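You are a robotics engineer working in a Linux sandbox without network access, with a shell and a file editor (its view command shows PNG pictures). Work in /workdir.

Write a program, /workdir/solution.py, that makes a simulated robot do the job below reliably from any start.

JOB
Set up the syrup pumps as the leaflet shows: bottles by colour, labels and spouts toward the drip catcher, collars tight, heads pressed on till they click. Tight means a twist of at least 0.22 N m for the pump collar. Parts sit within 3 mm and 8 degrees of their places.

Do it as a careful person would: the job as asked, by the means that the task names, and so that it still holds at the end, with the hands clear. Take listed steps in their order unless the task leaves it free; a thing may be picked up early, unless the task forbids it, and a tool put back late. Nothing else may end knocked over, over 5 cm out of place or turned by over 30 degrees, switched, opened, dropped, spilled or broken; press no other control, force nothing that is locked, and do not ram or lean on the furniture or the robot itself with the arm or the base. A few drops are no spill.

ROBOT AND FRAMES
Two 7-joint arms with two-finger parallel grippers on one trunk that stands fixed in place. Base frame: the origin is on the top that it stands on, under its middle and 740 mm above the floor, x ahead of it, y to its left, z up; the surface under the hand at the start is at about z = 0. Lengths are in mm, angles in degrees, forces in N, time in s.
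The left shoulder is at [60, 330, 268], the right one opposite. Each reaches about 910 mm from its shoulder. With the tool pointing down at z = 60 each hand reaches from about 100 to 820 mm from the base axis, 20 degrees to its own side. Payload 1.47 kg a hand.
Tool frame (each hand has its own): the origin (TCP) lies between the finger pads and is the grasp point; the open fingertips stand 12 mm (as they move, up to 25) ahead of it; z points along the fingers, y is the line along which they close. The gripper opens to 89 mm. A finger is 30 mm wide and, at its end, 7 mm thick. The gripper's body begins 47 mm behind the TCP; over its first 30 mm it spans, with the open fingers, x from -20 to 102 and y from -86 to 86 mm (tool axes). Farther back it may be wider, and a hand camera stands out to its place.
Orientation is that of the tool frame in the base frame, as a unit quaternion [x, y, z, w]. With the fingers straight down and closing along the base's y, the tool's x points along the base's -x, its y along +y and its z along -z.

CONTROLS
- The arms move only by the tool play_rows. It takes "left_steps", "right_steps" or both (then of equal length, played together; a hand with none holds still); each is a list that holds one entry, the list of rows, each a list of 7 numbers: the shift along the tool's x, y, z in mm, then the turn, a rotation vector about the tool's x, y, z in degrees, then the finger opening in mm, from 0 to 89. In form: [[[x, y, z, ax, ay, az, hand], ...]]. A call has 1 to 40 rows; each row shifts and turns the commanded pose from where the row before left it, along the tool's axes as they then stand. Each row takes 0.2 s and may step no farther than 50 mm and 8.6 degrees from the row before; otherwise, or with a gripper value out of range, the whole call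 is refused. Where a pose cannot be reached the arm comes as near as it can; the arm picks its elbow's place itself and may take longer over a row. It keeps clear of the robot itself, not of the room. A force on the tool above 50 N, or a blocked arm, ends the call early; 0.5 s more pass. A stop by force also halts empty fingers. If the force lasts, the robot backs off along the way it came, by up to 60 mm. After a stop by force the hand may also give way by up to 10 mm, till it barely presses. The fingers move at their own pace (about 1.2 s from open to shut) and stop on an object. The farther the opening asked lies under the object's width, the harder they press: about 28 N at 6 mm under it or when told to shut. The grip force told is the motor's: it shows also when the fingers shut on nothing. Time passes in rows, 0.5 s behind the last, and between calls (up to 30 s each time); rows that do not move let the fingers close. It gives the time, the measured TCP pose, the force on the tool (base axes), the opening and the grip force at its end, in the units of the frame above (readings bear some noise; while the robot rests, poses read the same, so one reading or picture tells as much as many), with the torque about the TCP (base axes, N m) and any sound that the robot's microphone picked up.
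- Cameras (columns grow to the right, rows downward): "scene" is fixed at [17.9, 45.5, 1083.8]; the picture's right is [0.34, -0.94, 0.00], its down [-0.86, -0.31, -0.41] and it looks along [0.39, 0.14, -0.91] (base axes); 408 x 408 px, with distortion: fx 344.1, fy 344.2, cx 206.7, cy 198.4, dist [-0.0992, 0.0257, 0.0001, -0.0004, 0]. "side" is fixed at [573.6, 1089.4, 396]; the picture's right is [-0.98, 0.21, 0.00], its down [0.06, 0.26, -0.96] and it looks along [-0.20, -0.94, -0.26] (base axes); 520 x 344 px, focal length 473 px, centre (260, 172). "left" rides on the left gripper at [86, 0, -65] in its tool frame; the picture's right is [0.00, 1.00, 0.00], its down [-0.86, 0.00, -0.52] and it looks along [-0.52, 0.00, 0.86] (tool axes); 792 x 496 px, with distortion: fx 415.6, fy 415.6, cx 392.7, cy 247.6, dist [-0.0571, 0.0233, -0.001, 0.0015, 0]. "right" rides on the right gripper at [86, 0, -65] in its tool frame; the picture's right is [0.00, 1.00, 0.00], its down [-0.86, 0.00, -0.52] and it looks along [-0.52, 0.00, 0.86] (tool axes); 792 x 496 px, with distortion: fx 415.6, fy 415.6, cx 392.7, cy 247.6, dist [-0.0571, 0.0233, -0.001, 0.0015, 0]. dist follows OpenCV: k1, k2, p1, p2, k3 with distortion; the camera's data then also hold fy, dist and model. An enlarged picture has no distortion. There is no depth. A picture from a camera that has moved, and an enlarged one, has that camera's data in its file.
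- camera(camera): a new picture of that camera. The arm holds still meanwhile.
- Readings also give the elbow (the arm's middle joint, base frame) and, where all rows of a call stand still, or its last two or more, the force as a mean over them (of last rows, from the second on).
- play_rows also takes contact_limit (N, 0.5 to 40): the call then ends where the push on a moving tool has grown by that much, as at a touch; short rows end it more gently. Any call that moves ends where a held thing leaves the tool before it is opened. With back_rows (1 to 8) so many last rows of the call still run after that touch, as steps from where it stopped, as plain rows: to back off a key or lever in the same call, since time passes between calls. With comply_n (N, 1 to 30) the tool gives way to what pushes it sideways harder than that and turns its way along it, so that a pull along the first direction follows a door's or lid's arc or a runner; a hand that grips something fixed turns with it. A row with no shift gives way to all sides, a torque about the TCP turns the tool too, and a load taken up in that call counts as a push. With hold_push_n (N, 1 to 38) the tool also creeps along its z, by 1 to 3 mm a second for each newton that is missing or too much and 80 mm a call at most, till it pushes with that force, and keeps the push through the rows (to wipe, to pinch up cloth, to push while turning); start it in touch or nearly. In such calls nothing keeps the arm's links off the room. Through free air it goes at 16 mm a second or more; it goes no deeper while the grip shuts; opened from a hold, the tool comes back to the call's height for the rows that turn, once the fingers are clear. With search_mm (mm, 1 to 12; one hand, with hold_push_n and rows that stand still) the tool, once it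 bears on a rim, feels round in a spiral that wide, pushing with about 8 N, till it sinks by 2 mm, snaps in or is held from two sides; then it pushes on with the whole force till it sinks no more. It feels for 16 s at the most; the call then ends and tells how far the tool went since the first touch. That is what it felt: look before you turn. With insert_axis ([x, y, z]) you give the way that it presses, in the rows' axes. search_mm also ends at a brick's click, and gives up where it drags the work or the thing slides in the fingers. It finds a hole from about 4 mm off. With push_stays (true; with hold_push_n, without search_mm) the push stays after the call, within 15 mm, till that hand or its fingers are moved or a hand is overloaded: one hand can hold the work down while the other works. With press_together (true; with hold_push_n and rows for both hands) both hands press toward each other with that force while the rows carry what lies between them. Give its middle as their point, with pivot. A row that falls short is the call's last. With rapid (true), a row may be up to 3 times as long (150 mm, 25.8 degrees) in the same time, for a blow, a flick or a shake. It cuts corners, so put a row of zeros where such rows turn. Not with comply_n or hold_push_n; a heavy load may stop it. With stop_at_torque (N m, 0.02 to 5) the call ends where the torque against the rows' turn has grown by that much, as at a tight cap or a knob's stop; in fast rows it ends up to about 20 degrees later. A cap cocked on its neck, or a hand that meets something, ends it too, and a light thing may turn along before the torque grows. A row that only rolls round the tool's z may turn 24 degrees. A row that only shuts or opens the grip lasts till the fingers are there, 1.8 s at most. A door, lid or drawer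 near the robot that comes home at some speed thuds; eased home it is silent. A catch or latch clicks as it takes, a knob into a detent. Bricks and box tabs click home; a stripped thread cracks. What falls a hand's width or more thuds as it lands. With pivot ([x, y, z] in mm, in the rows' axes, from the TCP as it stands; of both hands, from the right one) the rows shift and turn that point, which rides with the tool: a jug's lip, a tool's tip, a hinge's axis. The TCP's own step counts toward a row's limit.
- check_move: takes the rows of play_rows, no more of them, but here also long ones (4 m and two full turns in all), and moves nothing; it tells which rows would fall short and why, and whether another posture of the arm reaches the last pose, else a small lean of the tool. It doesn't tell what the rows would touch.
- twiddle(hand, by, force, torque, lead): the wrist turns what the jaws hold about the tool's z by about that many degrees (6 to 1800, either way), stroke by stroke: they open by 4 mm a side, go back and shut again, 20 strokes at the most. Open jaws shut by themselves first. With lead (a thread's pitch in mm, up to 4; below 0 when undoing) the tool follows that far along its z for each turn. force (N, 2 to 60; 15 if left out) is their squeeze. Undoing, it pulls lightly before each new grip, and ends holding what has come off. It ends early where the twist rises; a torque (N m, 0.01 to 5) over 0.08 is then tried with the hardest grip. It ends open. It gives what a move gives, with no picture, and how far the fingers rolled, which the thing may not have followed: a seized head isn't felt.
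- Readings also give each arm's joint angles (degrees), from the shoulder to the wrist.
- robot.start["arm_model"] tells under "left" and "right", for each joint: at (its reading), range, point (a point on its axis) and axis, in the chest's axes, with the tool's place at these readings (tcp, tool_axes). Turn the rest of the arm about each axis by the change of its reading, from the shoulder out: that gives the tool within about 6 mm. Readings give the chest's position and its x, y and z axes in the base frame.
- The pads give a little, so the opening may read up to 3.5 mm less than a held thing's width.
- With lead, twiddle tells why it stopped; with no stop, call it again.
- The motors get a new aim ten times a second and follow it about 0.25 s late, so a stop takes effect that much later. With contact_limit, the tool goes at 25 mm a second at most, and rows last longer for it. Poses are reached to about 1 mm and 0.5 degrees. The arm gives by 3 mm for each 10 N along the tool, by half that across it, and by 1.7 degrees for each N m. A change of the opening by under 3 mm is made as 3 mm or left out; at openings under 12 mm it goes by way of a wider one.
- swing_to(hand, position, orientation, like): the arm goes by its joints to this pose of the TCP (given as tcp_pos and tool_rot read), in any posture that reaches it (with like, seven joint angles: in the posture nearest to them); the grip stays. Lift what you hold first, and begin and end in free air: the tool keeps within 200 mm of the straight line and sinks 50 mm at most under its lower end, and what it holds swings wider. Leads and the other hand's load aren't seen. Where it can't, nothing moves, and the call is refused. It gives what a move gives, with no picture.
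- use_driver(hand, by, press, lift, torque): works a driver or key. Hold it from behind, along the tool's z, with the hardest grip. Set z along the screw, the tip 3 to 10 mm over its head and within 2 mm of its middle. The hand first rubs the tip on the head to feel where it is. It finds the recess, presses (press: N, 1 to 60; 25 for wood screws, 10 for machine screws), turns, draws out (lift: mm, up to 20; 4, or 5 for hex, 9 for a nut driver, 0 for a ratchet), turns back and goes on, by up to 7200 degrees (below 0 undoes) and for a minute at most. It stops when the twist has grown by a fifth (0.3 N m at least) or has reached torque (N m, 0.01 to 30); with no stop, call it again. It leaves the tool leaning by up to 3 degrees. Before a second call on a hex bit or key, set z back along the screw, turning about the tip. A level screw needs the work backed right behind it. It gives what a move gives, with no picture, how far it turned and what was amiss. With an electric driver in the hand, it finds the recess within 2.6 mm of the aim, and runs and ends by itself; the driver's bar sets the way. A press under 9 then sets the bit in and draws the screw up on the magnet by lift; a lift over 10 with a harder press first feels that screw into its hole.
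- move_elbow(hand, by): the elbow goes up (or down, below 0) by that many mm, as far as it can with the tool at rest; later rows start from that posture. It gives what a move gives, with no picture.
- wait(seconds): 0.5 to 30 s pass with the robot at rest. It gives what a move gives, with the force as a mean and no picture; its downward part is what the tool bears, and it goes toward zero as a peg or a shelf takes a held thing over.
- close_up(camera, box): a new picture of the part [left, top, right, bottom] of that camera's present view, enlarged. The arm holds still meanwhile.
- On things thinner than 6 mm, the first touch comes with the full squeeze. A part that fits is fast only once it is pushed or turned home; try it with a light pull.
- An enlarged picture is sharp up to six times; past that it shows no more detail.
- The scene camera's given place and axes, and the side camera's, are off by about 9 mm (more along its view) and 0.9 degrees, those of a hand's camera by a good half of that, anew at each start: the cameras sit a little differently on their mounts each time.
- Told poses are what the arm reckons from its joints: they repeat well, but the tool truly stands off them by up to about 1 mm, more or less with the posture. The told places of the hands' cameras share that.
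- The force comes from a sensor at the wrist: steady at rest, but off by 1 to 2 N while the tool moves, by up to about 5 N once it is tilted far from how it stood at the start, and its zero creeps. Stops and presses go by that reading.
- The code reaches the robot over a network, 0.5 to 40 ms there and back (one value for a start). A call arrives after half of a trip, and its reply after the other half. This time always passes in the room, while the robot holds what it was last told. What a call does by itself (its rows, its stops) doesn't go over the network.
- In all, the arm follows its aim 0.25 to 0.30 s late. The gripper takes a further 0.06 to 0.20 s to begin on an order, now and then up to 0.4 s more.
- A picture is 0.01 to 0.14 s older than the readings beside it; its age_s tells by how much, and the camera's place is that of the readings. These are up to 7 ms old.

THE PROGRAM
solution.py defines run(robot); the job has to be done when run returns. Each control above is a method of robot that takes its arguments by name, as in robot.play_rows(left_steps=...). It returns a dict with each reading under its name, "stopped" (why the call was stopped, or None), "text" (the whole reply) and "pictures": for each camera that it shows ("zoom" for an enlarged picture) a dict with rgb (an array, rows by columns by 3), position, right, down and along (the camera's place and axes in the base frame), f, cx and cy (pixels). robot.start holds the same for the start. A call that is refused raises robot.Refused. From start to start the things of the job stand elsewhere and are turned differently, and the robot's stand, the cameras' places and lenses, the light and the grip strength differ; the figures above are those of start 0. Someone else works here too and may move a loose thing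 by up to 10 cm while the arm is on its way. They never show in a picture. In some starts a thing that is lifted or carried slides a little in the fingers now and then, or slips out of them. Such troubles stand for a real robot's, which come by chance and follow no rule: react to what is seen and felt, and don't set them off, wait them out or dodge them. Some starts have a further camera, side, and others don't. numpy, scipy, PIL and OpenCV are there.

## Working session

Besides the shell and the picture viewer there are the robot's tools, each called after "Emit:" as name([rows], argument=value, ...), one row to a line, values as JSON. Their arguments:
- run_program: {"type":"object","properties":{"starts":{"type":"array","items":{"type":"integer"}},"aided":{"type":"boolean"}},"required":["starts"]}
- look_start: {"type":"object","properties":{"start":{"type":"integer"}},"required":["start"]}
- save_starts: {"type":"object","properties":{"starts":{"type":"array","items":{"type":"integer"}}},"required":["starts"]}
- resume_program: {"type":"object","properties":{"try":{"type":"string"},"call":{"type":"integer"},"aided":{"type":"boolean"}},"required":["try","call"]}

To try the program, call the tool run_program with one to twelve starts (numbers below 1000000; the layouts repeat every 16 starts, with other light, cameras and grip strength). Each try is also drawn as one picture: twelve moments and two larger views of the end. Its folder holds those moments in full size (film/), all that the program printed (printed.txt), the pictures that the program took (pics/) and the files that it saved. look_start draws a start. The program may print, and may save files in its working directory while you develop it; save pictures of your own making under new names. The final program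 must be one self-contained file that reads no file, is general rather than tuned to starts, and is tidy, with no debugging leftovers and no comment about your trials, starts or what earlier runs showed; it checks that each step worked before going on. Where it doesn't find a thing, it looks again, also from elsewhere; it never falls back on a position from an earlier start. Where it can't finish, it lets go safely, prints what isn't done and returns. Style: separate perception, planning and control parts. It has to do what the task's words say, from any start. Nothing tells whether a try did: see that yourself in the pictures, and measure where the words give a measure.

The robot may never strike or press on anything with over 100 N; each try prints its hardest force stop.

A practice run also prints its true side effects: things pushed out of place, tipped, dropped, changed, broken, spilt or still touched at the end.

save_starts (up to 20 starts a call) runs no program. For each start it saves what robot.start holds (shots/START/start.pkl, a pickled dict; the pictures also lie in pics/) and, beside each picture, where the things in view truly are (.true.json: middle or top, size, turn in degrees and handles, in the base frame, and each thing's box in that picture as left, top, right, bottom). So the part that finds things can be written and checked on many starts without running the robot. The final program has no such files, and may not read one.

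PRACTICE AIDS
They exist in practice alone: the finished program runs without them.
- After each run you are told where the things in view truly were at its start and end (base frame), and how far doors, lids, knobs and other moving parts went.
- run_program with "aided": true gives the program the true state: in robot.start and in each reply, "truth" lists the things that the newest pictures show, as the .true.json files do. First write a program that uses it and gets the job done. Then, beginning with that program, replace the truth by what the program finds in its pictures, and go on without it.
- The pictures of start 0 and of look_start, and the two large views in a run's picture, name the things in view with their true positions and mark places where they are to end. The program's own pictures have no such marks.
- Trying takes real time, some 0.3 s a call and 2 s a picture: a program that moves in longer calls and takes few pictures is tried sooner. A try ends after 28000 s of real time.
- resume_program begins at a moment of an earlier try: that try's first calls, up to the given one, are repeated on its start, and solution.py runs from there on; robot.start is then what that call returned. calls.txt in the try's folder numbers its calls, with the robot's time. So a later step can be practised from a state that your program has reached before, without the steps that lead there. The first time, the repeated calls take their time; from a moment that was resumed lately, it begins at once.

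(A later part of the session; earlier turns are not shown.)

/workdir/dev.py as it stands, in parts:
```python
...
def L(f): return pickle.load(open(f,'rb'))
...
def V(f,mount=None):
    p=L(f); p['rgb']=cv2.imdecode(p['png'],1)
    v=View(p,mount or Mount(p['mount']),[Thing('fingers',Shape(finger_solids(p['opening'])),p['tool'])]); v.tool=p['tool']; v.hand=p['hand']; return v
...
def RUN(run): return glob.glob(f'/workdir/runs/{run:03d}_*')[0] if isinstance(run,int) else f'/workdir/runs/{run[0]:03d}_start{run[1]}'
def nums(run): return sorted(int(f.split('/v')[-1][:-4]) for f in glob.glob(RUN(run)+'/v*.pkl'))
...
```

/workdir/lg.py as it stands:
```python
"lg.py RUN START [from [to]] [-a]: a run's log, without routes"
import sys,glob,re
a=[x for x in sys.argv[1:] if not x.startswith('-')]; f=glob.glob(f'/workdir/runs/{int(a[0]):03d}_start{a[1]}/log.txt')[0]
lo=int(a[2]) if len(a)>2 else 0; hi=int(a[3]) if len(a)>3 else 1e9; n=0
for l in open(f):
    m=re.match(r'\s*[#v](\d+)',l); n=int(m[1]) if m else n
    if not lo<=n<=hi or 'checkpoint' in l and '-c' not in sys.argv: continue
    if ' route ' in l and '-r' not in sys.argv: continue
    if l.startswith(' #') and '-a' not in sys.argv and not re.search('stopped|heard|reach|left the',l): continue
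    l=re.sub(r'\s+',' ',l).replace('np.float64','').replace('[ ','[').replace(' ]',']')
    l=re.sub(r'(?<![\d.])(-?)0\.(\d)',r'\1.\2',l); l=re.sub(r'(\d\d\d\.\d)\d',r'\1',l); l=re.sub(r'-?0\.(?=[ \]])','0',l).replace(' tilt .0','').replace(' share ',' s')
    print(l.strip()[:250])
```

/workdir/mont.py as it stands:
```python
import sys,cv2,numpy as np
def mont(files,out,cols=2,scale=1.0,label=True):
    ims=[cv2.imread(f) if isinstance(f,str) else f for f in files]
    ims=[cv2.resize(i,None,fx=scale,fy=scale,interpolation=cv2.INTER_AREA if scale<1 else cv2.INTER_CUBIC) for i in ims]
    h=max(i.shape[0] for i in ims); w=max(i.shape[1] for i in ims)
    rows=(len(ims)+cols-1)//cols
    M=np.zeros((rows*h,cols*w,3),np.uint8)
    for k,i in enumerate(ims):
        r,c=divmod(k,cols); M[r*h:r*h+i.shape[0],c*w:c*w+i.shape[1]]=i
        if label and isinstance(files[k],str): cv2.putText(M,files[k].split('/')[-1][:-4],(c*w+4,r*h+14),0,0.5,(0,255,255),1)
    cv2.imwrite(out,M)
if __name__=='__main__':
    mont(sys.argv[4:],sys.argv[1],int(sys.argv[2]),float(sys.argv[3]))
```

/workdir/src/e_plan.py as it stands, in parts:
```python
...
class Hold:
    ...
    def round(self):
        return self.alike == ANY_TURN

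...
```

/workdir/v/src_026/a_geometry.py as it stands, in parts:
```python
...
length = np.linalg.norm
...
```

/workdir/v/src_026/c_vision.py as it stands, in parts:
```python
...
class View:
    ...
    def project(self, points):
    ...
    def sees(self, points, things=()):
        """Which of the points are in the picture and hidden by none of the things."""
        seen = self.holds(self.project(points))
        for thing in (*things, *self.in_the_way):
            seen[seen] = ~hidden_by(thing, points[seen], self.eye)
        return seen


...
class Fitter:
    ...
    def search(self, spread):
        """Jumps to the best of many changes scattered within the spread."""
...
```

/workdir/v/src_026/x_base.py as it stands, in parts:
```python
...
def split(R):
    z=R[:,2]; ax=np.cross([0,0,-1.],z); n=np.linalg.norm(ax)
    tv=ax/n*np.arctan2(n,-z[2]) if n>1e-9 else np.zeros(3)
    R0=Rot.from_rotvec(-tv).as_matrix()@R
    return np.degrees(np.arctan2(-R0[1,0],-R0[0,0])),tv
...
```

```bash
cd /workdir; for s in 19 20 21 23 30; do echo == $s; python3 lg.py 29 $s | awk '/step \(install catcher/{f=1} /step \(install bottle/{exit} f' | grep -v "not possible\|cannot"; done
```

```text
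== 19
v81 step (install catcher)
v85 plan <catcher [324. -114. 0] 45> left t0 l0 [0 0 32.] 1 4.42
v88 sight catcher [[325.0 -113.0 0] yaw 44.93 s.91 n 197] [1.35 .42 0 0 0 -.12]
v93 in hand catcher [[325.3 -113.3 40.78] yaw 44.82 tilt .1 s.99 n 145] [-.16 .07 -.65 .03 .19 .04] (((326.0 -114.0 48.00) -135.0 0 (40.00 57.00)))
v96 in hand catcher [[429.0 214.8 41.76] yaw 23.58 tilt .1 s.99 n 148] [.08 .01 -.13 .03 .06 0] (((429.0 215.0 49.00) -156.0 0 (40.00 58.00)))
v96 sight caddy [[444.1 181.3 0] yaw -156.2 s.81 n 83] [-1.16 -.14 0 0 0 -.01]
v104 sight catcher [[428.3 216.6 8.84] yaw 23.75 s1.00 n 195] [-.29 1.15 .84 0 0 .01]
v104 placed catcher 1 (((429.0 217.0 17.00) -156.0 0 (8.00 25.00)))
== 20
v83 step (install catcher)
v84 plan <catcher [343. -110 0] 48> left t0 l0 [0 0 32.] 1 4.58
v87 sight catcher [[337.9 -115.6 0] yaw 47.65 s.93 n 189] [-7.37 .02 0 0 0 -.12]
v92 in hand catcher [[338.4 -115.9 40.88] yaw 47.62 tilt .1 s.97 n 150] [.24 .05 -.51 .01 .16 -.05] (((344.0 -111.0 49.00) -132.0 0 (40.00 57.00)))
v95 in hand catcher [[361.3 196.3 39.97] yaw -4.59 tilt .2 s.97 n 152] [.12 .01 -.15 .01 .07 0] (((370.0 195.0 48.00) 175.0 0 (39.00 57.00)))
v95 sight caddy [[364.8 234.1 0] yaw -4.85 s.94 n 82] [.61 -.15 0 0 0 -.08]
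v103 sight catcher [[361.4 195.8 12.28] yaw -4.64 s.82 n 197] [-.22 -.93 4.28 0 0 .21]
v103 placed catcher 1 (((371.0 195.0 20.00) 175.0 2 (8.00 31.00)))
== 21
v85 step (install catcher)
v89 plan <catcher [295. -148. 0] 41> left t0 l0 [0 0 32.] 1 4.36
v92 sight catcher [[289.3 -152.4 0] yaw 40.85 s.92 n 189] [-7.53 .68 0 0 0 -.2]
v97 in hand catcher [[288.4 -153.1 40.37] yaw 40.85 tilt .1 s.97 n 155] [-.13 -.09 -.5 .03 0 -.06] (((295.0 -148.0 49.00) 41.00 0 (40.00 57.00)))
v100 in hand catcher [[368.3 233.3 39.99] yaw 41.75 tilt .2 s.96 n 158] [.09 0 -.11 .02 .05 .01] (((375.0 239.0 48.00) 42.00 0 (39.00 57.00)))
v100 sight caddy [[393.2 206.8 0] yaw -138.2 s.88 n 82] [-.12 -.87 0 0 0 .03]
v108 sight catcher [[366.3 234.1 12.45] yaw 41.27 s.73 n 195] [-1.91 .81 4.45 0 0 -.45]
v108 placed catcher 1 (((373.0 240.0 20.00) 42.00 2 (8.00 31.00)))
== 23
v82 step (install catcher)
v86 plan <catcher [361. -91. 0] 53> left t0 l0 [0 0 32.] 1 5.29
v89 sight catcher [[361.3 -90.6 0] yaw 52.95 s.94 n 193] [.08 .11 0 0 0 -.09]
v94 in hand catcher [[360.4 -90.71 39.72] yaw 52.99 tilt .3 s.99 n 146] [.02 -.01 -.75 .01 -.17 .09] (((359.0 -91.00 48.00) -127.0 0 (39.00 57.00)))
v97 in hand catcher [[348.3 217.4 40.12] yaw 60.66 tilt .1 s.99 n 146] [.1 .04 -.17 .01 .07 .01] (((347.0 218.0 48.00) -119.0 0 (39.00 57.00)))
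v97 sight caddy [[381.4 199.3 0] yaw -118.9 s.84 n 74] [.15 .22 0 0 0 .06]
v105 sight catcher [[347.5 217.0 8.96] yaw 61.13 s.95 n 189] [-.94 .78 .96 0 0 .08]
v105 placed catcher 1 (((346.0 217.0 17.00) -119.0 0 (8.00 25.00)))
== 30
v76 step (install catcher)
v80 plan <catcher [305. -191. 0] 40> left t0 l0 [0 0 32.] 1 3.49
v84 sight catcher [[299.7 -195.7 0] yaw 39.81 s.91 n 187] [-6.99 .22 0 0 0 .07]
v89 in hand catcher [[298.3 -194.1 40.03] yaw 39.96 s.98 n 164] [.31 .06 -.67 .01 .02 -.09] (((304.0 -190.0 48.00) -140.0 0 (39.00 56.00)))
v92 in hand catcher [[433.4 215.4 40.05] yaw 148.9 tilt .1 s.96 n 164] [.15 -.04 -.21 .01 .1 -.02] (((428.0 219.0 48.00) -31.00 0 (39.00 57.00)))
v92 sight caddy [[415.3 183.1 0] yaw 149.0 s.95 n 82] [.55 -.06 0 0 0 -.07]
v100 sight catcher [[433.7 216.4 12.58] yaw 149.1 s.77 n 193] [1.34 -.56 4.58 0 0 .16]
v100 placed catcher 1 (((427.0 221.0 20.00) -31.00 2 (8.00 31.00)))Traceback (most recent call last):
  File "/workdir/lg.py", line 12, in <module>
    print(l.strip()[:250])
    ~~~~~^^^^^^^^^^^^^^^^^
BrokenPipeError: [Errno 32] Broken pipe
Traceback (most recent call last):
  File "/workdir/lg.py", line 12, in <module>
    print(l.strip()[:250])
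    ~~~~~^^^^^^^^^^^^^^^^^
BrokenPipeError: [Errno 32] Broken pipe
Traceback (most recent call last):
  File "/workdir/lg.py", line 12, in <module>
    print(l.strip()[:250])
    ~~~~~^^^^^^^^^^^^^^^^^
BrokenPipeError: [Errno 32] Broken pipe
```

```bash
cd /workdir; for s in 22 29; do echo == $s; python3 lg.py 29 $s | grep -n "label\|SETBACK\|no route\|stock\|cannot" | head -24; done
```

```text
== 22
11:v58 stock (<body [676. 280 17.] 56> <body [712. 334. 17.] 56> <body [749. 387. 17.] 56> <bottleorange [494. 361. 0] -21> <bottlered [613. 558. 0] 80> <bottlegreen [819. 474. 0] -2> <catcher [347. -102. 0] 57> <head [127. -204. 0] 123> <head [184. -65
14:v79 label orange {0: -.16, 180: -.09, 270: -.01}
15:v79 label red {180: -.09, 270: .05}
16:v82 label red {0: -.13, 180: -.09, 270: .05}
17:v82 label green {270: -.04}
18:v85 label green {270: -.04}
19:v88 label green {270: -.04}
20:v88 SETBACK the green bottle's label does not show
29:v137 stock (<body [676. 280 17.] 56> <body [713. 334. 17.] 56> <body [750 387. 17.] 56> <bottleorange [494. 361. 0] 68> <bottlered [613. 558. 0] -10> <bottlegreen [820 474. 0] -3> <catcher [347. -103. 0] 57> <head [295. -41. 0] -130> <head [127. -204
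30:v137 label orange {90: -.09, 180: -.0, 270: -.03}
31:v137 label red {0: .0, 270: -.13}
32:v140 label red {0: .0, 90: -.13, 270: -.13}
33:v140 label green {270: -.02}
34:v143 label green {270: -.02}
35:v146 label green {270: -.02}
36:v146 SETBACK the green bottle's label does not show
45:v198 stock (<body [676. 280 17.] 56> <body [713. 334. 17.] 56> <body [750 387. 17.] 56> <bottleorange [494. 362. 0] -21> <bottlered [613. 558. 0] 80> <bottlegreen [820 474. 0] -2> <catcher [347. -103. 0] 57> <head [295. -41. 0] -130> <head [184. -65.
46:v198 label orange {0: -.05, 180: -.1, 270: -.0}
47:v198 label red {180: -.13, 270: .0}
48:v201 label red {0: -.12, 180: -.13, 270: .0}
49:v201 label green {270: -.1}
50:v204 label green {270: -.1}
51:v207 label green {270: -.1}
52:v207 SETBACK the green bottle's label does not show
== 29
11:v55 stock (<body [632. 251. 17.] 44> <body [679. 297. 17.] 44> <body [725. 342. 17.] 44> <bottleorange [442. 536. 0] 19> <bottlered [642. 488. 0] 47> <bottlegreen [826. 397. 0] 48> <catcher [345. -162. 0] 77> <head [274. -67. 0] -125> <head [290 29. 
14:v76 label orange {0: 1.78, 180: -.04, 270: .02}
15:v76 label red {180: -.09, 270: .05}
16:v79 label red {0: 2.11, 180: -.09, 270: .05}
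17:v79 label green {180: -.12, 270: -.14}
18:v82 label green {180: -.12, 270: -.14}
19:v85 label green {180: -.12, 270: -.14}
20:v85 SETBACK the green bottle's label does not show
30:v134 stock (<body [632. 251. 17.] 44> <body [679. 296. 17.] 44> <body [725. 341. 17.] 44> <bottleorange [442. 535. 0] 18> <bottlered [642. 487. 0] 46> <bottlegreen [826. 395. 0] 48> <catcher [344. -162. 0] 77> <head [273. -67. 0] -125> <head [290 29.
31:v134 label orange {0: 1.87, 180: -.07, 270: .06}
32:v134 label red {180: -.13, 270: .11}
33:v137 label red {0: 2.1, 180: -.13, 270: .11}
34:v137 label green {180: -.12, 270: -.07}
35:v140 label green {180: -.12, 270: -.07}
36:v143 label green {180: -.12, 270: -.07}
37:v143 SETBACK the green bottle's label does not show
46:v195 stock (<body [632. 251. 17.] 44> <body [679. 296. 17.] 44> <bottleorange [442. 536. 0] 18> <bottlered [642. 487. 0] 47> <bottlegreen [826. 395. 0] 48> <catcher [344. -162. 0] 77> <head [290 29. 0] 12> <head [273. -67. 0] -125> <head [103. -31. 0
55:v234 stock (<body [632. 251. 17.] 44> <body [679. 296. 17.] 44> <body [725. 341. 17.] 44> <bottleorange [442. 536. 0] 19> <bottlered [642. 487. 0] 47> <bottlegreen [825. 396. 0] 47> <catcher [345. -162. 0] 77> <head [103. -31. 0] 41> <head [290 29. 0
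56:v234 label orange {0: 2.04, 180: -.06, 270: -.1}
57:v234 label red {180: -.11, 270: .05}
58:v237 label red {0: 2.27, 180: -.11, 270: .05}
59:v237 label green {180: -.13, 270: -.15}
60:v240 label green {180: -.13, 270: -.15}
61:v243 label green {180: -.13, 270: -.15}
```

```bash
cd /workdir; python3 -c "
from dev import *
ims=[]
for st,n,m in ((20,87,92),(30,84,89)):
  for k in (n,m):
    v=V(f'runs/029_start{st}/v{k:03d}.pkl'); ims.append((255*(v.rgb[...,::-1]/255)**.8).astype(np.uint8))
mont(ims,'v/m.png',2,0.9)
"
```

```text
(no output)
```

View /workdir/v/m.png

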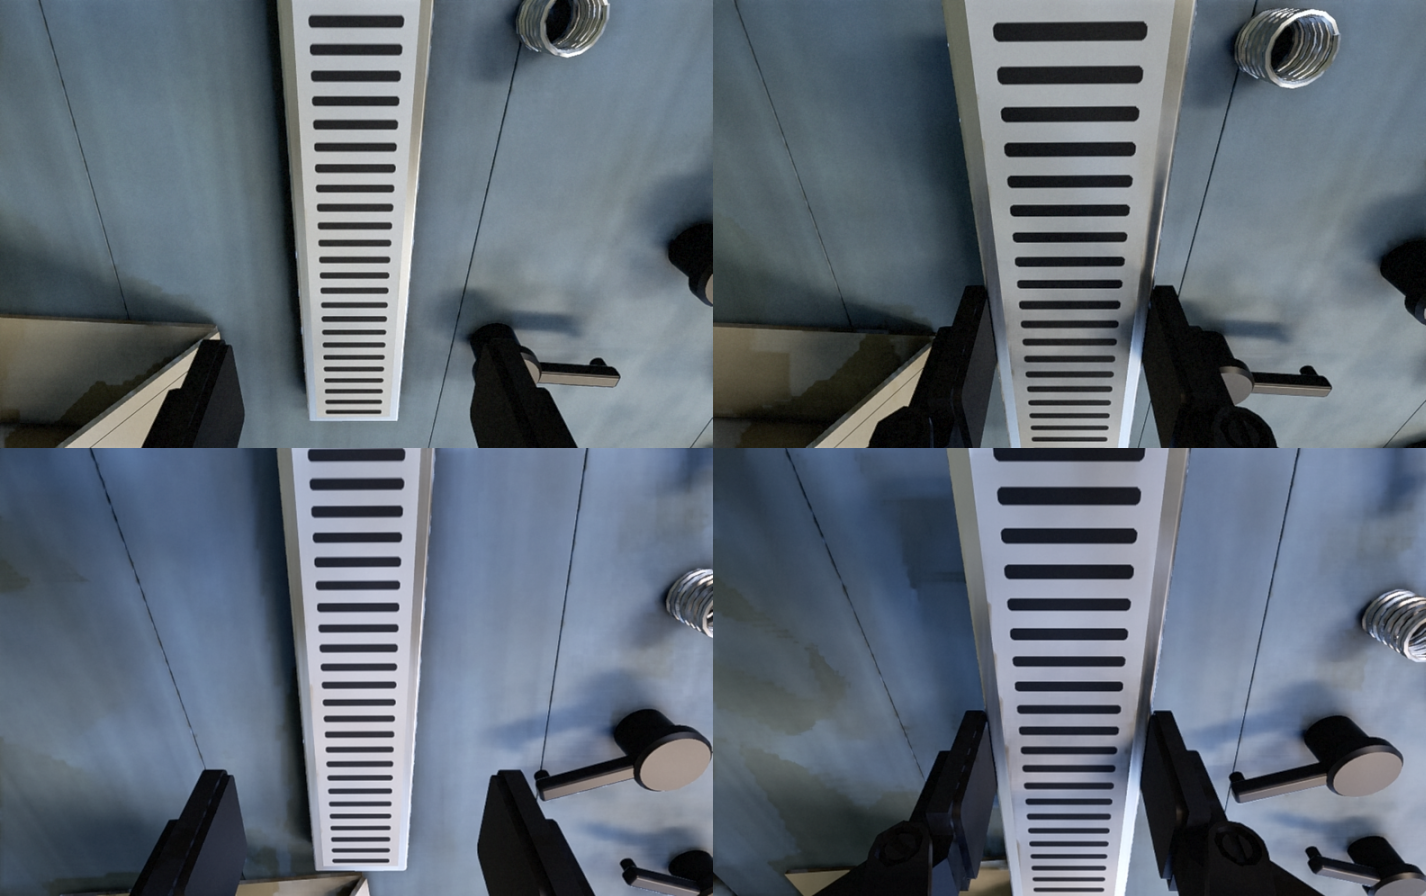

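```bash
cd /workdir; python3 lg.py 29 25 | grep -n "left the\|SETBACK\|slid \|stock" | cut -c1-260; echo; python3 lg.py 26 16 | grep "left the\|SETBACK\| slid " | cut -c1-260; echo; for s in 19 24 30; do python3 lg.py 29 $s | grep -B2 "SETBACK the body is not" | grep "sight body" | head -3; done
```

```text
11:v59 stock (<body [583. 302. 17.] 16> <body [645. 321. 17.] 16> <body [708. 339. 17.] 16> <bottleorange [378. 413. 0] 41> <bottlered [507. 402. 0] -10> <bottlegreen [465. 581. 0] -7> <catcher [384. -267. 0] 168> <head [193. -145. 0] -148> <head [409. 
41:#133 217s l 22r at [358.4 283.8 153.4] F[-.2 .2 -.1] T[-.01 -.01 0] op 41.1/.1 J[-22, -32, 31, 156, 19, 54, 134] {'stopped': 'row 11: the held thing left the tool'}
42:v133 SETBACK the left arm was stopped: stopped in row 11 (left hand): the held thing left the tool; the commanded pose is now the measured one
50:v186 stock (<body [583. 302. 17.] 17> <body [645. 320 17.] 17> <body [708. 339. 17.] 17> <bottlered [387. 298. 0] 56> <bottleorange [378. 412. 0] 41> <head [194. -145. 0] -148> <head [409. -30 0] -164> <head [268. -67. 0] 9> <collar [218. 48. 0] 0> <
69:v212 slid bottle [[376.3 411.9 43.54] yaw 130.3 tilt .9 s.79 n 90] [-.45 -.05 -3.31 -.04 .9 -.02]
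73:v215 slid bottle [[360.0 121.2 32.21] yaw -56.07 tilt 4.1 s.89 n 148] [-1.91 .44 22.91 -.75 -4.34 0]
209:#425 1025s l 4r at [194.2 -144.9 70.7] F[0 .2 -.3] T[-.02 0 -.01] op 22.4/.0 J[52, 19, 23, 122, -11, 40, -6] {'stopped': 'row 4: the held thing left the tool'}
210:v425 SETBACK the left arm was stopped: stopped in row 4 (left hand): the held thing left the tool; the commanded pose is now the measured one
215:v474 stock (<head [409. -29. 0] -164> <head [268. -67. 0] 8>) (<leaflet [601. 86. 0] -136> <wall [601. 86. 0] -136> <jar [1023. 321. 0] -0> <rack [643. 321. 0] 17>)
222:v519 stock (<head [409. -29. 0] -164> <head [268. -67. 0] 8>) (<leaflet [601. 86. 0] -136> <wall [601. 86. 0] -136> <jar [1023. 321. 0] -0> <rack [643. 321. 0] 17>)
243:v542 SETBACK the body is not where it was
253:v604 stock (<head [409. -30 0] -164> <head [267. -65. 0] 7>) (<leaflet [601. 86. 0] -136> <wall [601. 86. 0] -136> <jar [1023. 321. 0] -0> <rack [643. 321. 0] 17>)
260:v643 stock (<head [409. -29. 0] -164> <head [267. -65. 0] 6>) (<leaflet [601. 86. 0] -136> <wall [601. 86. 0] -136> <jar [1023. 321. 0] -0> <rack [643. 321. 0] 17>)
308:v710 SETBACK no head is to be seen within reach
315:v759 stock (<head [716. 155. 0] -72>) (<leaflet [601. 86. 0] -136> <wall [601. 86. 0] -136> <jar [1023. 321. 0] -0> <rack [643. 321. 0] 17>)
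317:v759 SETBACK no head is to be seen within reach
324:v808 stock () (<leaflet [601. 86. 0] -136> <wall [601. 86. 0] -136> <jar [1023. 321. 0] -0> <rack [643. 321. 0] 17>)
331:v847 stock (<head [716. 155. 0] -70>) (<leaflet [601. 86. 0] -136> <wall [601. 86. 0] -136> <jar [1023. 321. 0] -0> <rack [643. 321. 0] 17>)
333:v847 SETBACK no head is to be seen within reach

v89 slid catcher [[348.4 -138.4 57.74] yaw 71.44 tilt .4 s.99 n 146] [-1.48 -.21 2.36 .05 .01 -.23]
v92 SETBACK the caddy is not where it was
v177 slid catcher [[345.3 -147.5 57.32] yaw 70.88 tilt .1 s.99 n 148] [-1.92 .17 2.39 .04 .02 .35]
#179 235s l 19r at [356.3 -63.1 109.6] F[-.4 -.2 .1] T[.02 -.04 .02] op 40.4/.0 J[18, 16, 36, 121, -13, 47, -30] {'stopped': 'row 5: the held thing left the tool'}
v179 SETBACK the left arm was stopped: stopped in row 5 (left hand): the held thing left the tool; the commanded pose is now the measured one
v258 slid catcher [[354.3 -107.0 57.85] yaw 75.51 tilt .2 s.99 n 147] [-.69 -.3 1.78 .06 0 -.15]
v278 slid bottle [[547.0 492.1 39.71] yaw -104.0 tilt .5 s.74 n 105] [-1.69 -.12 4.48 .37 -.05 -.28]
v281 slid bottle [[298.1 285.7 42.51] yaw -28.81 tilt 4.8 s.61 n 92] [-2.48 .16 3.02 -.16 4.6 -.04]
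v285 slid bottle [[297.8 283.6 43.52] yaw -28.36 tilt 1.2 s.63 n 102] [-.58 .04 2.11 .14 1.13 -.01]
v289 slid bottle [[297.4 282.7 45.72] yaw -28.66 tilt .5 s.60 n 98] [-.12 .05 .55 .13 .3 .03]
v292 SETBACK the bottle does not go in
v296 slid bottle [[547.7 490.4 37.63] yaw -104.0 tilt .1 s.63 n 107] [-.32 .03 6.25 .01 -.16 -.03]
v356 slid bottle [[547.5 491.2 40.3] yaw -107.1 tilt .5 s.60 n 104] [-2.33 -.27 4.81 .23 .15 -.21]
v359 slid bottle [[294.5 281.0 42.84] yaw -29.12 tilt .3 s.75 n 104] [-.62 -.22 3.2 -.12 .23 -.19]
v373 slid bottle [[449.6 521.1 41.09] yaw 19.34 tilt .5 s.72 n 106] [-1.29 -.28 3.81 .42 0 -.41]
v376 slid bottle [[300.7 -174.4 43.37] yaw -89.49 tilt .4 s.79 n 104] [-.5 -.04 2.8 -.03 .13 -.32]
v388 slid bottle [[297.7 -175.2 41.63] yaw -92.72 tilt .4 s.83 n 107] [-1.51 -.49 3.36 .38 -.07 -.26]
v407 slid bottle [[324.9 445.6 41.47] yaw -60.88 tilt .9 s.59 n 105] [.1 -.14 2.81 0 -.81 -.14]
#409 592s l 14r at [372.9 280.3 263.6] F[-.5 -.1 .3] T[0 -.07 .02] op 41.2/.0 J[61, -45, -40, 139, -28, 79, 1] {'stopped': 'row 9: the held thing left the tool', 'heard': 'thud'}
v409 SETBACK the left arm was stopped: stopped in row 9 (left hand): the held thing left the tool; the commanded pose is now the measured one
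v513 SETBACK no bottle is to be seen within reach
v610 SETBACK no bottle is to be seen within reach

v400 sight body [[376.4 115.6 27.] yaw 7.98 s.39 n 59] [-.49 -.5 0 0 0 0]
v409 sight body [[430.4 288.3 27.] yaw 19.01 s1.00 n 10] [-.45 1.64 0 0 0 0]
v477 sight body [[430.7 288.0 27.] yaw 18.85 s1.00 n 10] [-.29 1.11 0 0 0 0]
v545 sight body [[431.1 287.0 27.] yaw 18.83 s1.00 n 11] [-.08 .24 0 0 0 0]
v326 sight body [[325.8 198.9 27.] yaw 29.41 s.39 n 64] [.3 .14 0 0 0 0]
v475 sight body [[325.5 198.0 27.] yaw 29.44 s1.00 n 12] [-.9 -.06 0 0 0 0]
v543 sight body [[326.4 198.7 27.] yaw 29.40 s.00 n 0] [0 0 0 0 0 0]
```

```bash
cd /workdir; for s in 19 20 21 22 23 24 25 27 28 29 30 31; do echo == $s $(python3 lg.py 29 $s | grep -c " slid ") $(python3 lg.py 29 $s | grep "SETBACK" | cut -d' ' -f1,3- | tr '\n' ';' | cut -c1-400); done; for s in 27 30; do python3 lg.py 29 $s -a| grep -B4 -A2 "over 50\|above 50\|exceeded" | cut -c1-200 | head -12; done
```

```text
== 19 3 v221 the fingers did not close on the collar;v400 the body is not where it was;
== 20 0
== 21 0 v225 the fingers did not close on the collar;
== 22 0 v88 the green bottle's label does not show;v146 the green bottle's label does not show;v207 the green bottle's label does not show;
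== 23 1
== 24 0 v409 the body is not where it was;v477 the body is not where it was;v545 the body is not where it was;
== 25 2 v133 the left arm was stopped: stopped in row 11 (left hand): the held thing left the tool; the commanded pose is now the measured one;v425 the left arm was stopped: stopped in row 4 (left hand): the held thing left the tool; the commanded pose is now the measured one;v542 the body is not where it was;v710 no head is to be seen within reach;v759 no head is to be seen within reach;v847 no head is t
== 27 0 v222 the fingers did not close on the collar;
== 28 0
== 29 0 v85 the green bottle's label does not show;v143 the green bottle's label does not show;v243 the green bottle's label does not show;
== 30 1 v326 the body is not where it was;v475 the body is not where it was;v543 the body is not where it was;v611 the body is not where it was;
== 31 2
```

```bash
cd /workdir; python3 -c "
from dev import *
ims=[]
for st,n in ((24,409),(19,400),(30,326),(30,543),(25,212),(25,215)):
    v=V(f'runs/029_start{st}/v{n:03d}.pkl'); ims.append((255*(v.rgb[...,::-1]/255)**.7).astype(np.uint8))
mont(ims,'v/m.png',3,0.62)
"; python3 lg.py 29 25 -a 120 134 | cut -c1-220;  python3 lg.py 29 25 -a 418 426 | cut -c1-220
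```

```text
#120 196s l 7r at [315.4 189.4 158.7] F[-.1 .2 0] T[-.03 -.01 0] op 60.1/.0 J[20, -31, 8, 157, 6, 54, -122]
v121 sight bottle [[314.7 189.2 10.02] yaw -56.19 s.85 n 162] [-.19 .73 .02 0 0 -.2]
v121 placed bottle 1 (((314.0 189.0 74.00) -56.00 0 (10.00 138.0)))
v121 step (install bottle)
v122 plan <bottlered [507. 402. 0] -10> left t0 l0 [0 0 90] 0 15.99
#124 206s l 40r at [502.5 387.8 188.2] F[-.3 .3 .2] T[-.04 -.04 .01] op 70.0/.1 J[-36, -2, 29, 126, 1, 56, 146]
#125 207s l 4r at [507.9 402.8 163.7] F[.1 .3 .2] T[-.05 .03 0] op 70.0/.1 J[-37, 2, 28, 126, -1, 52, 162]
v126 sight bottle [[507.2 401.4 0] yaw -9.86 s.89 n 182] [.09 -.79 0 0 0 -.15]
#127 208s l 2r at [507.4 401.7 143.9] F[-.1 .2 .1] T[-.03 0 0] op 70.0/.1 J[-36, 4, 28, 128, -2, 49, 162]
#128 212s l 14r {'contact_limit': 6} at [507. 401.8 88.8] F[-.1 .1 0] T[-.01 -.01 0] op 70.0/.1 J[-41, 11, 32, 131, -9, 40, 168]
#129 213s l 1r at [506.9 401.7 88.9] F[-.3 0 .3] T[-.01 -.01 0] op 49.9/22.4 J[-41, 11, 32, 131, -9, 40, 168]
#130 214s l 4r at [507.4 401.9 129.1] F[.1 .1 -.5] T[-.02 .02 -.01] op 49.9/21.5 J[-42, 6, 33, 129, -4, 47, 165]
v131 in hand bottle [[508.3 401.9 40.6] yaw -9.82 tilt .4 s.76 n 96] [.03 -.28 -.08 -.09 -.34 -.06] (((508.0 402.0 104.0) -10.00 0 (40.00 168.0)))
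v131 no slide bottle [[508.5 401.9 40.51] yaw -9.69 tilt .7 s.73 n 96] [.23 -.29 .02 -.15 -.62 -.19]
#133 217s l 22r at [358.4 283.8 153.4] F[-.2 .2 -.1] T[-.01 -.01 0] op 41.1/.1 J[-22, -32, 31, 156, 19, 54, 134] {'stopped': 'row 11: the held thing left the tool'}
v133 SETBACK the left arm was stopped: stopped in row 11 (left hand): the held thing left the tool; the commanded pose is now the measured one
#134 220s l 10r at [358.1 283.9 283.] F[.2 0 -.1] T[0 .02 0] op 40.7/.1 J[-23, -39, 25, 138, 15, 78, 134]
v418 plan <head [194. -145. 0] -148> left t-120 l0 [0 0 29.] 1 2.58
#420 1018s l 19r at [193.8 -146.1 104.7] F[-.2 .1 -.1] T[-.01 -.03 0] op 47.5/.2 J[51, 15, 24, 121, -8, 45, -8]
v421 sight head [[194.1 -144.4 0] yaw -147.9 s.91 n 145] [-.85 -.57 0 0 0 -.09]
#422 1019s l 2r at [194.4 -144.5 85.] F[-.1 .2 -.3] T[-.03 0 -.01] op 47.5/.2 J[52, 17, 23, 122, -10, 42, -7]
#423 1022s l 14r {'contact_limit': 6} at [194.6 -144.4 29.9] F[0 .3 -.1] T[-.03 0 -.01] op 47.5/.0 J[53, 24, 21, 123, -14, 35, -4]
#424 1024s l 1r at [194.5 -144.4 29.9] F[.2 .4 0] T[-.04 .02 -.01] op 31.2/21.0 J[53, 24, 21, 123, -14, 35, -4]
#425 1025s l 4r at [194.2 -144.9 70.7] F[0 .2 -.3] T[-.02 0 -.01] op 22.4/.0 J[52, 19, 23, 122, -11, 40, -6] {'stopped': 'row 4: the held thing left the tool'}
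v425 SETBACK the left arm was stopped: stopped in row 4 (left hand): the held thing left the tool; the commanded pose is now the measured one
#426 1028s l 10r at [194.9 -144.8 200.2] F[-.1 .3 -.2] T[-.04 -.01 -.01] op 22.4/.0 J[49, 7, 26, 114, -3, 60, -11]
```

View /workdir/v/m.png

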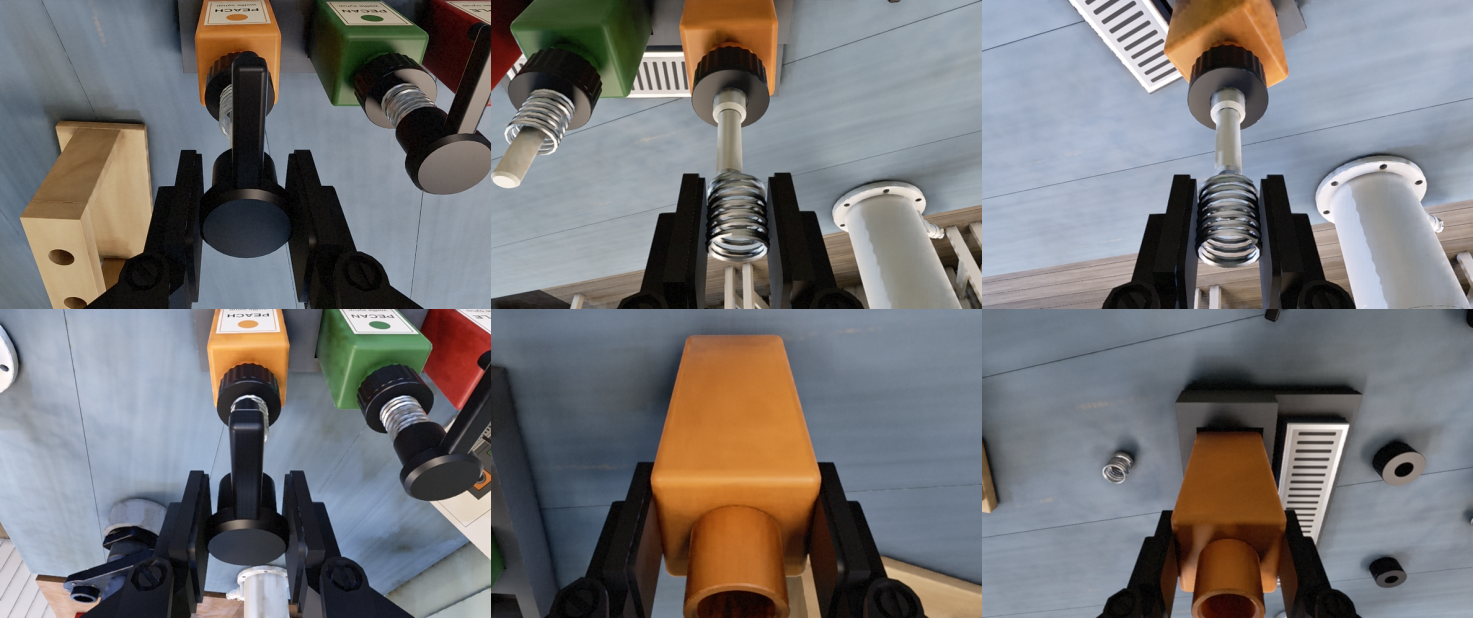

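```bash
cd /workdir; for s in 27 30; do grep -n "stopped" runs/029_start$s/log.txt | grep -v "touch\|torque" | cut -c1-260; done; python3 lg.py 29 27 -a | grep -B7 -A3 "snap" | cut -c1-150 | sed 's/T\[[^]]*\]//; s/J\[[^]]*\]//' | head -40; python3 -c "
from dev import *
for n in (421,474,847):
  p=L(f'runs/029_start25/v{n:03d}.pkl')
  print([(t['name'],t['centre'],t['yaw'],t['tilt'],t['foot_top_z']) for t in p['truth'] if 'head' in t['name']])
ns=[n for n in nums((29,25)) if 426<n<475]; 
for n in ns:
  T=[(t['centre'],t['yaw'],t['tilt'],t['foot_top_z'],t['box']) for t in L(f'runs/029_start25/v{n:03d}.pkl')['truth'] if 'head' in t['name'] and t['tilt']>10]
  if T: print(n,T)
"
```

```text
541: #501 1115s l 2r  at [431.4 304.4 222.2] F[-0.3  0.6  1.9] T[-0.12 -0.08 -0.02] op 0.0/22.2 J[34, -22, -28, 137, -11, 62, 13] {'stopped': 'row 2: passed its limit at 50 N (the readings are from after the stop)', 'heard': 'snap'}
437: #428 943s l 2r  at [398.8 155.  222. ] F[0.5 0.3 0.7] T[-0.04  0.1  -0.05] op 0.0/22.9 J[20, -17, 7, 135, 2, 61, -5] {'stopped': 'row 2: passed its limit at 50 N (the readings are from after the stop)', 'heard': 'snap'}
#427 997s l 1r at [351.3 280.7 268.1] F[0 .1 .5]  op .0/22.8 
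#428 1001s l 17r {'contact_limit': 4} at [351.8 280.6 228.1] F[-.1 0 1.4]  op .0/23.1  {'stopped': 'row 16
#429 1002s l 2r at [352. 280.6 228.] F[-.5 0 4.7]  op .0/21.6 
#430 1003s l 2r at [353. 280.6 228.1] F[-2.1 .7 10.4]  op .0/21.8 
#431 1004s l 2r at [353.3 280.7 228.] F[-2.8 1.1 15.4]  op .0/21.8 
#432 1005s l 2r at [353.7 280.4 227.5] F[-3.5 1.6 17.8]  op .0/21.6 
#433 1006s l 2r at [353.6 280.8 227.] F[-3.8 1.1 21.3]  op .0/21.9 
#434 1007s l 2r at [351.9 280.6 222.3] F[-2.4 0 17.3]  op .0/22.0  {'heard': 'snap'}
#435 1009s l 7r at [352.3 281.2 235.5] F[-.4 -.2 .3]  op .0/22.8 
#436 1010s l 6r at [352.3 281.3 273.3] F[.1 .3 .3]  op 60.5/.0 
v437 sight head [[351.3 281.4 170.4] yaw 13.47 s.85 n 138] [-1.01 1.15 .41 0 0 -.5]
--
#459 1053s l 17r {'contact_limit': 4} at [267.7 261.3 228.2] F[.1 .1 1.5]  op .0/21.9  {'stopped': '
#460 1054s l 2r at [269. 261.5 228.1] F[-1.1 .4 5.3]  op .0/21.3 
#461 1055s l 2r at [269. 261.9 228.] F[-1.8 -.3 10.6]  op .0/21.8 
#462 1056s l 2r at [269.2 261.5 227.8] F[-2.8 .5 14.4]  op .0/22.9 
#463 1056s l 2r at [269.8 261.8 227.4] F[-3.4 .4 17.9]  op .0/22.3 
#464 1058s l 2r at [269.4 261.6 226.9] F[-4. 1. 22.2]  op .0/21.8 
#465 1058s l 2r at [269.6 261.6 226.6] F[-4.1 1. 23.7]  op .0/22.2 
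#466 1059s l 2r at [268.6 261.5 221.9] F[-2.7 .6 19.2]  op .0/22.1  {'heard': 'snap'}
#467 1061s l 7r at [268.8 262. 235.6] F[-.2 .3 .7]  op .0/22.7 
#468 1063s l 6r at [268.6 262. 273.2] F[-.5 -.2 .7]  op 60.5/.1 
v469 sight head [[267.9 260.6 170.1] yaw 12.86 s.89 n 139] [-1.24 -.76 .11 0 0 -1.11]
--
#494 1108s l 2r at [432.8 304.4 228.7] F[-2.5 .9 12.6]  op .0/22.2 
#495 1109s l 2r at [432.7 304.7 228.3] F[-2.8 1.2 16.5]  op .0/21.8 
#496 1110s l 2r at [432.6 304.4 228.] F[-3.3 1.6 19.6]  op .0/22.8 
#497 1111s l 2r at [433. 304.6 227.6] F[-3.9 .9 24.]  op .0/22.0 
#498 1112s l 2r at [432.2 304.7 227.1] F[-4.3 .6 25.9]  op .0/21.9 
#499 1113s l 2r at [432.7 304.7 226.9] F[-4.5 1.2 28.]  op .0/22.1 
#500 1114s l 2r at [432.3 304.6 226.6] F[-4.7 1.1 29.3]  op .0/22.1 
#501 1115s l 2r at [431.4 304.4 222.2] F[-.3 .6 1.9]  op .0/22.2  {'stopped': 'row 2: passed its lim
#502 1116s l 5r at [432.1 304.6 236.8] F[-.6 .3 .8]  op .0/22.6 
#503 1118s l 6r at [432. 304.3 273.9] F[-.7 .2 .6]  op 60.0/.0 
v504 sight head [[433.0 303.2 169.5] yaw 11.32 s.86 n 138] [.74 -1.57 -.48 0 0 -2.65]
[('pump head', [404.0, -11.0, 14.0], -164.0, 0, [0.0, 28.0]), ('pump head', [271.0, -87.0, 14.0], 8.0, 0, [0.0, 28.0])]
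[('pump head', [404.0, -11.0, 14.0], -164.0, 0, [0.0, 28.0]), ('pump head', [271.0, -87.0, 14.0], 8.0, 0, [0.0, 28.0])]
[('pump head', [251.0, 247.0, 184.0], -56.0, 0, [170.0, 198.0]), ('pump head', [299.0, 177.0, 184.0], -56.0, 0, [169.0, 198.0])]
```

```bash
cd /workdir; python3 -c "
from dev import *
ims=[]
for run,lo,hi,pt in (((29,25),426,475,(194,-145,10)),((26,16),409,470,None)):
  ns=[n for n in nums(run) if lo<n<hi]
  if pt is None:
    T=[t for n in ns for t in L(f'{RUN(run)}/v{n:03d}.pkl')['truth'] if t['tilt']>20 and 'bottle' in t['name']]; print(T[0]); pt=T[0]['centre']
  vs=[V(f'{RUN(run)}/v{n:03d}.pkl') for n in ns]
  vs=sorted([v for v in vs if v.sees(np.array([pt],float))[0]],key=lambda v:length(v.eye-pt))[:3]
  for v in vs:
    u=v.project(np.array([pt],float))[0]
    ims.append(cv2.resize(cv2.getRectSubPix((255*(v.rgb[...,::-1]/255)**.7).astype(np.uint8),(240,200),tuple(u)),None,fx=2,fy=2))
mont(ims,'v/m.png',3,1)
"
```

```text
{'name': 'syrup bottle', 'centre': [480.0, 390.0, 25.0], 'size': [50.0, 50.0, 128.0], 'yaw': -129.0, 'tilt': 90, 'foot_top_z': [0.0, 50.0]}
```

View /workdir/v/m.png

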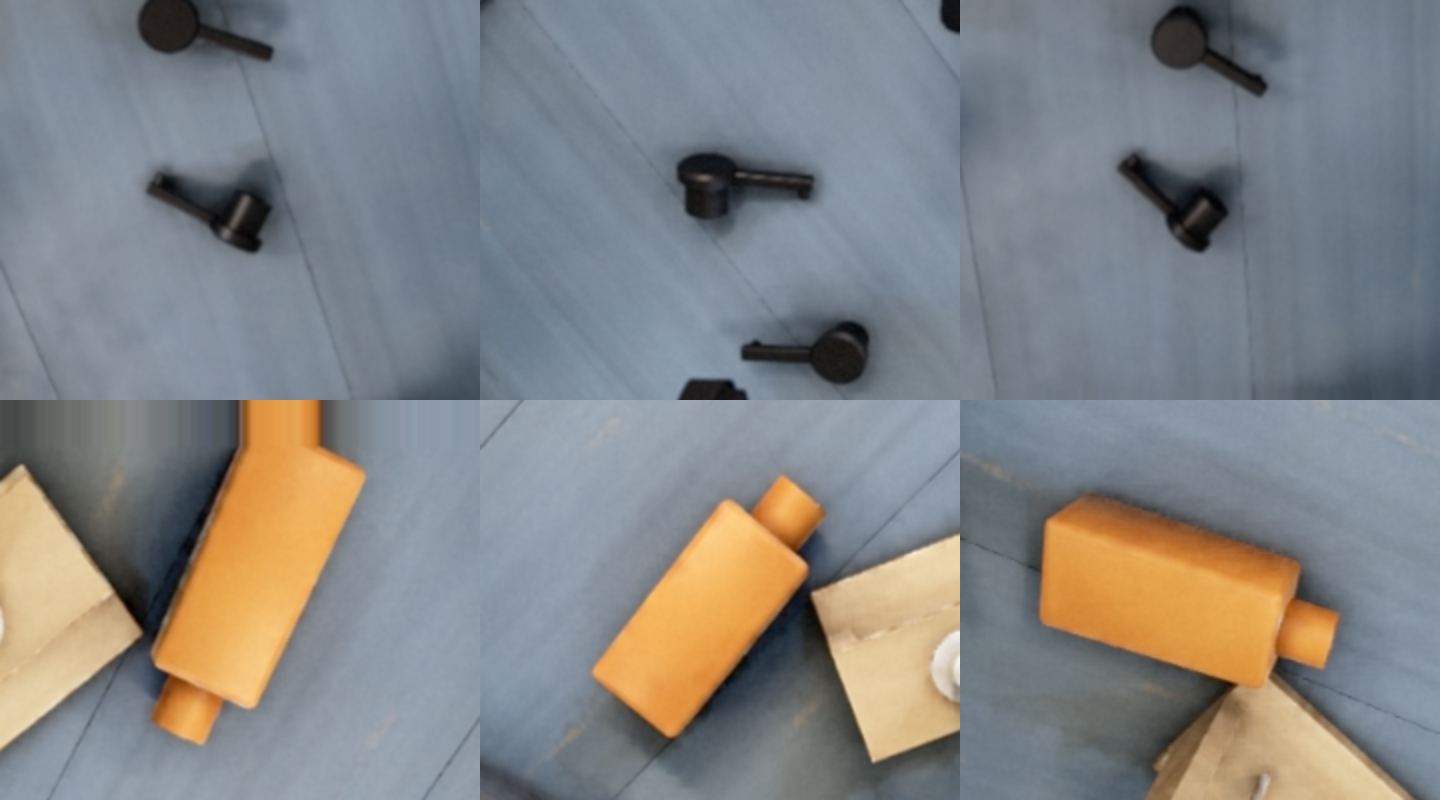

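```bash
cd /workdir; cat > x/st1.py <<'E'
import re,glob,collections,numpy as np,sys
D=collections.defaultdict(list)
for f in [f for r in sys.argv[1:] for f in glob.glob(f'/workdir/runs/{int(r):03d}_start*/log.txt')]:
    L=[l for l in open(f) if not l.startswith(' #')]
    for a,b in zip(L,L[1:]):
        m=re.search(r'sight (\w+) .*share ([\d.]+) n (\d+)\] \[(.*)\]',a)
        if m:
            kind='placed' if ' placed ' in b else 'fastened' if ' fastened ' in b else 'other'
            if kind!='other': D[kind,m[1]].append([float(m[2]),int(m[3]),*map(float,m[4].split())])
        m=re.search(r'in hand (\w+) .*share ([\d.]+) n (\d+)\] \[([^\]]*)\]',a)
        if m: D['hand',m[1]].append([float(m[2]),int(m[3]),*map(float,m[4].split())])
np.set_printoptions(precision=2,suppress=True,linewidth=200)
for k in sorted(D):
    a=np.array(D[k]); q=lambda c:np.percentile(a[:,c],[0,5,50,95,100])
    print(k,len(a),'share',q(0)[:3],'n',q(1)[:3].round(),'xy',np.percentile(np.hypot(a[:,2],a[:,3]),[50,100]),'z',q(4),'yaw',q(7)[[0,4]])
E
python3 x/st1.py 29; grep -h "fingers rolled" runs/029_start2[03]/log.txt | sed 's/.*at \(\[[^]]*\]\).*{/\1 {/' | cut -c1-220 | head -8; grep -h "lowered" runs/029_start*/log.txt | wc -l
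```

```text
('fastened', 'collar') 30 share [0.76 0.78 0.87] n [109. 113. 120.] xy [1.36 2.77] z [-0.83 -0.62 -0.2   0.55  0.61] yaw [0. 0.]
('fastened', 'head') 27 share [0.77 0.78 0.85] n [136. 136. 143.] xy [1.78 3.12] z [-0.85 -0.62 -0.06  0.62  0.71] yaw [-4.67  3.4 ]
('hand', 'body') 60 share [0.73 0.8  0.92] n [129. 130. 151.] xy [0.29 2.52] z [-0.23 -0.17 -0.04  0.08  0.23] yaw [-0.03  0.08]
('hand', 'bottle') 62 share [0.54 0.75 0.87] n [63. 87. 99.] xy [0.3  1.78] z [-0.26 -0.2  -0.01  0.16  0.19] yaw [-0.09  0.09]
('hand', 'catcher') 20 share [0.96 0.96 0.98] n [106. 109. 149.] xy [0.16 0.67] z [-0.75 -0.67 -0.26 -0.11 -0.11] yaw [-0.09  0.19]
('hand', 'collar') 61 share [0.27 0.76 0.84] n [147. 147. 148.] xy [0.14 1.99] z [-0.26 -0.13  0.04  0.2   0.23] yaw [-0.04  0.02]
('hand', 'head') 77 share [0.4  0.63 0.83] n [118. 124. 136.] xy [0.18 1.25] z [-0.47 -0.37 -0.1   0.05  0.09] yaw [-0.62  0.43]
('hand', 'spring') 74 share [0.67 0.83 0.94] n [69. 69. 69.] xy [0.29 2.1 ] z [-0.15 -0.07  0.04  0.14  0.18] yaw [-0.01  0.01]
('placed', 'body') 30 share [0.58 0.62 0.68] n [ 96.  99. 112.] xy [1.27 2.06] z [-1.83 -1.5  -0.72  0.17  0.74] yaw [0. 0.]
('placed', 'bottle') 30 share [0.8  0.81 0.86] n [162. 162. 162.] xy [0.64 1.6 ] z [-0.96 -0.76  0.26  0.94  1.15] yaw [-0.87  1.16]
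('placed', 'catcher') 10 share [0.73 0.75 0.95] n [189. 191. 196.] xy [1.25 2.07] z [0.3  0.32 0.9  4.52 4.58] yaw [-0.45  0.21]
('placed', 'collar') 30 share [0.5  0.74 0.89] n [115. 117. 124.] xy [0.88 2.23] z [-0.72 -0.63 -0.24  0.6   1.37] yaw [0. 0.]
('placed', 'head') 27 share [0.75 0.77 0.88] n [132. 134. 142.] xy [1.34 2.59] z [-2.02 -1.89 -0.99 -0.06  0.03] yaw [-2.64  2.78]
('placed', 'spring') 30 share [0.93 0.94 0.98] n [56. 58. 61.] xy [0.77 1.64] z [-0.77 -0.73  0.04  1.    1.08] yaw [0. 0.]
[367.  265.8 157.7] {'stopped': 'the twist at the wrist rose to the torque asked for', 'fingers rolled': 1089.0, 'strokes': 8}
[366.8 265.8 157.7] {'stopped': 'the twist at the wrist rose to the torque asked for', 'fingers rolled': 1.0, 'strokes': 2}
[283.6 274.3 157.5] {'stopped': 'the twist at the wrist rose to the torque asked for', 'fingers rolled': 1084.0, 'strokes': 8}
[283.6 274.6 157.3] {'stopped': 'the twist at the wrist rose to the torque asked for', 'fingers rolled': 1.0, 'strokes': 2}
[452.2 259.7 156.2] {'stopped': 'the twist at the wrist rose to the torque asked for', 'fingers rolled': 1065.0, 'strokes': 8}
[452.2 260.  156.2] {'stopped': 'the twist at the wrist rose to the torque asked for', 'fingers rolled': 1.0, 'strokes': 2}
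[408.5 184.9 157.8] {'stopped': 'the twist at the wrist rose to the torque asked for', 'fingers rolled': 1086.0, 'strokes': 8}
[408.4 185.1 157.7] {'stopped': 'the twist at the wrist rose to the torque asked for', 'fingers rolled': 2.0, 'strokes': 2}
165
```

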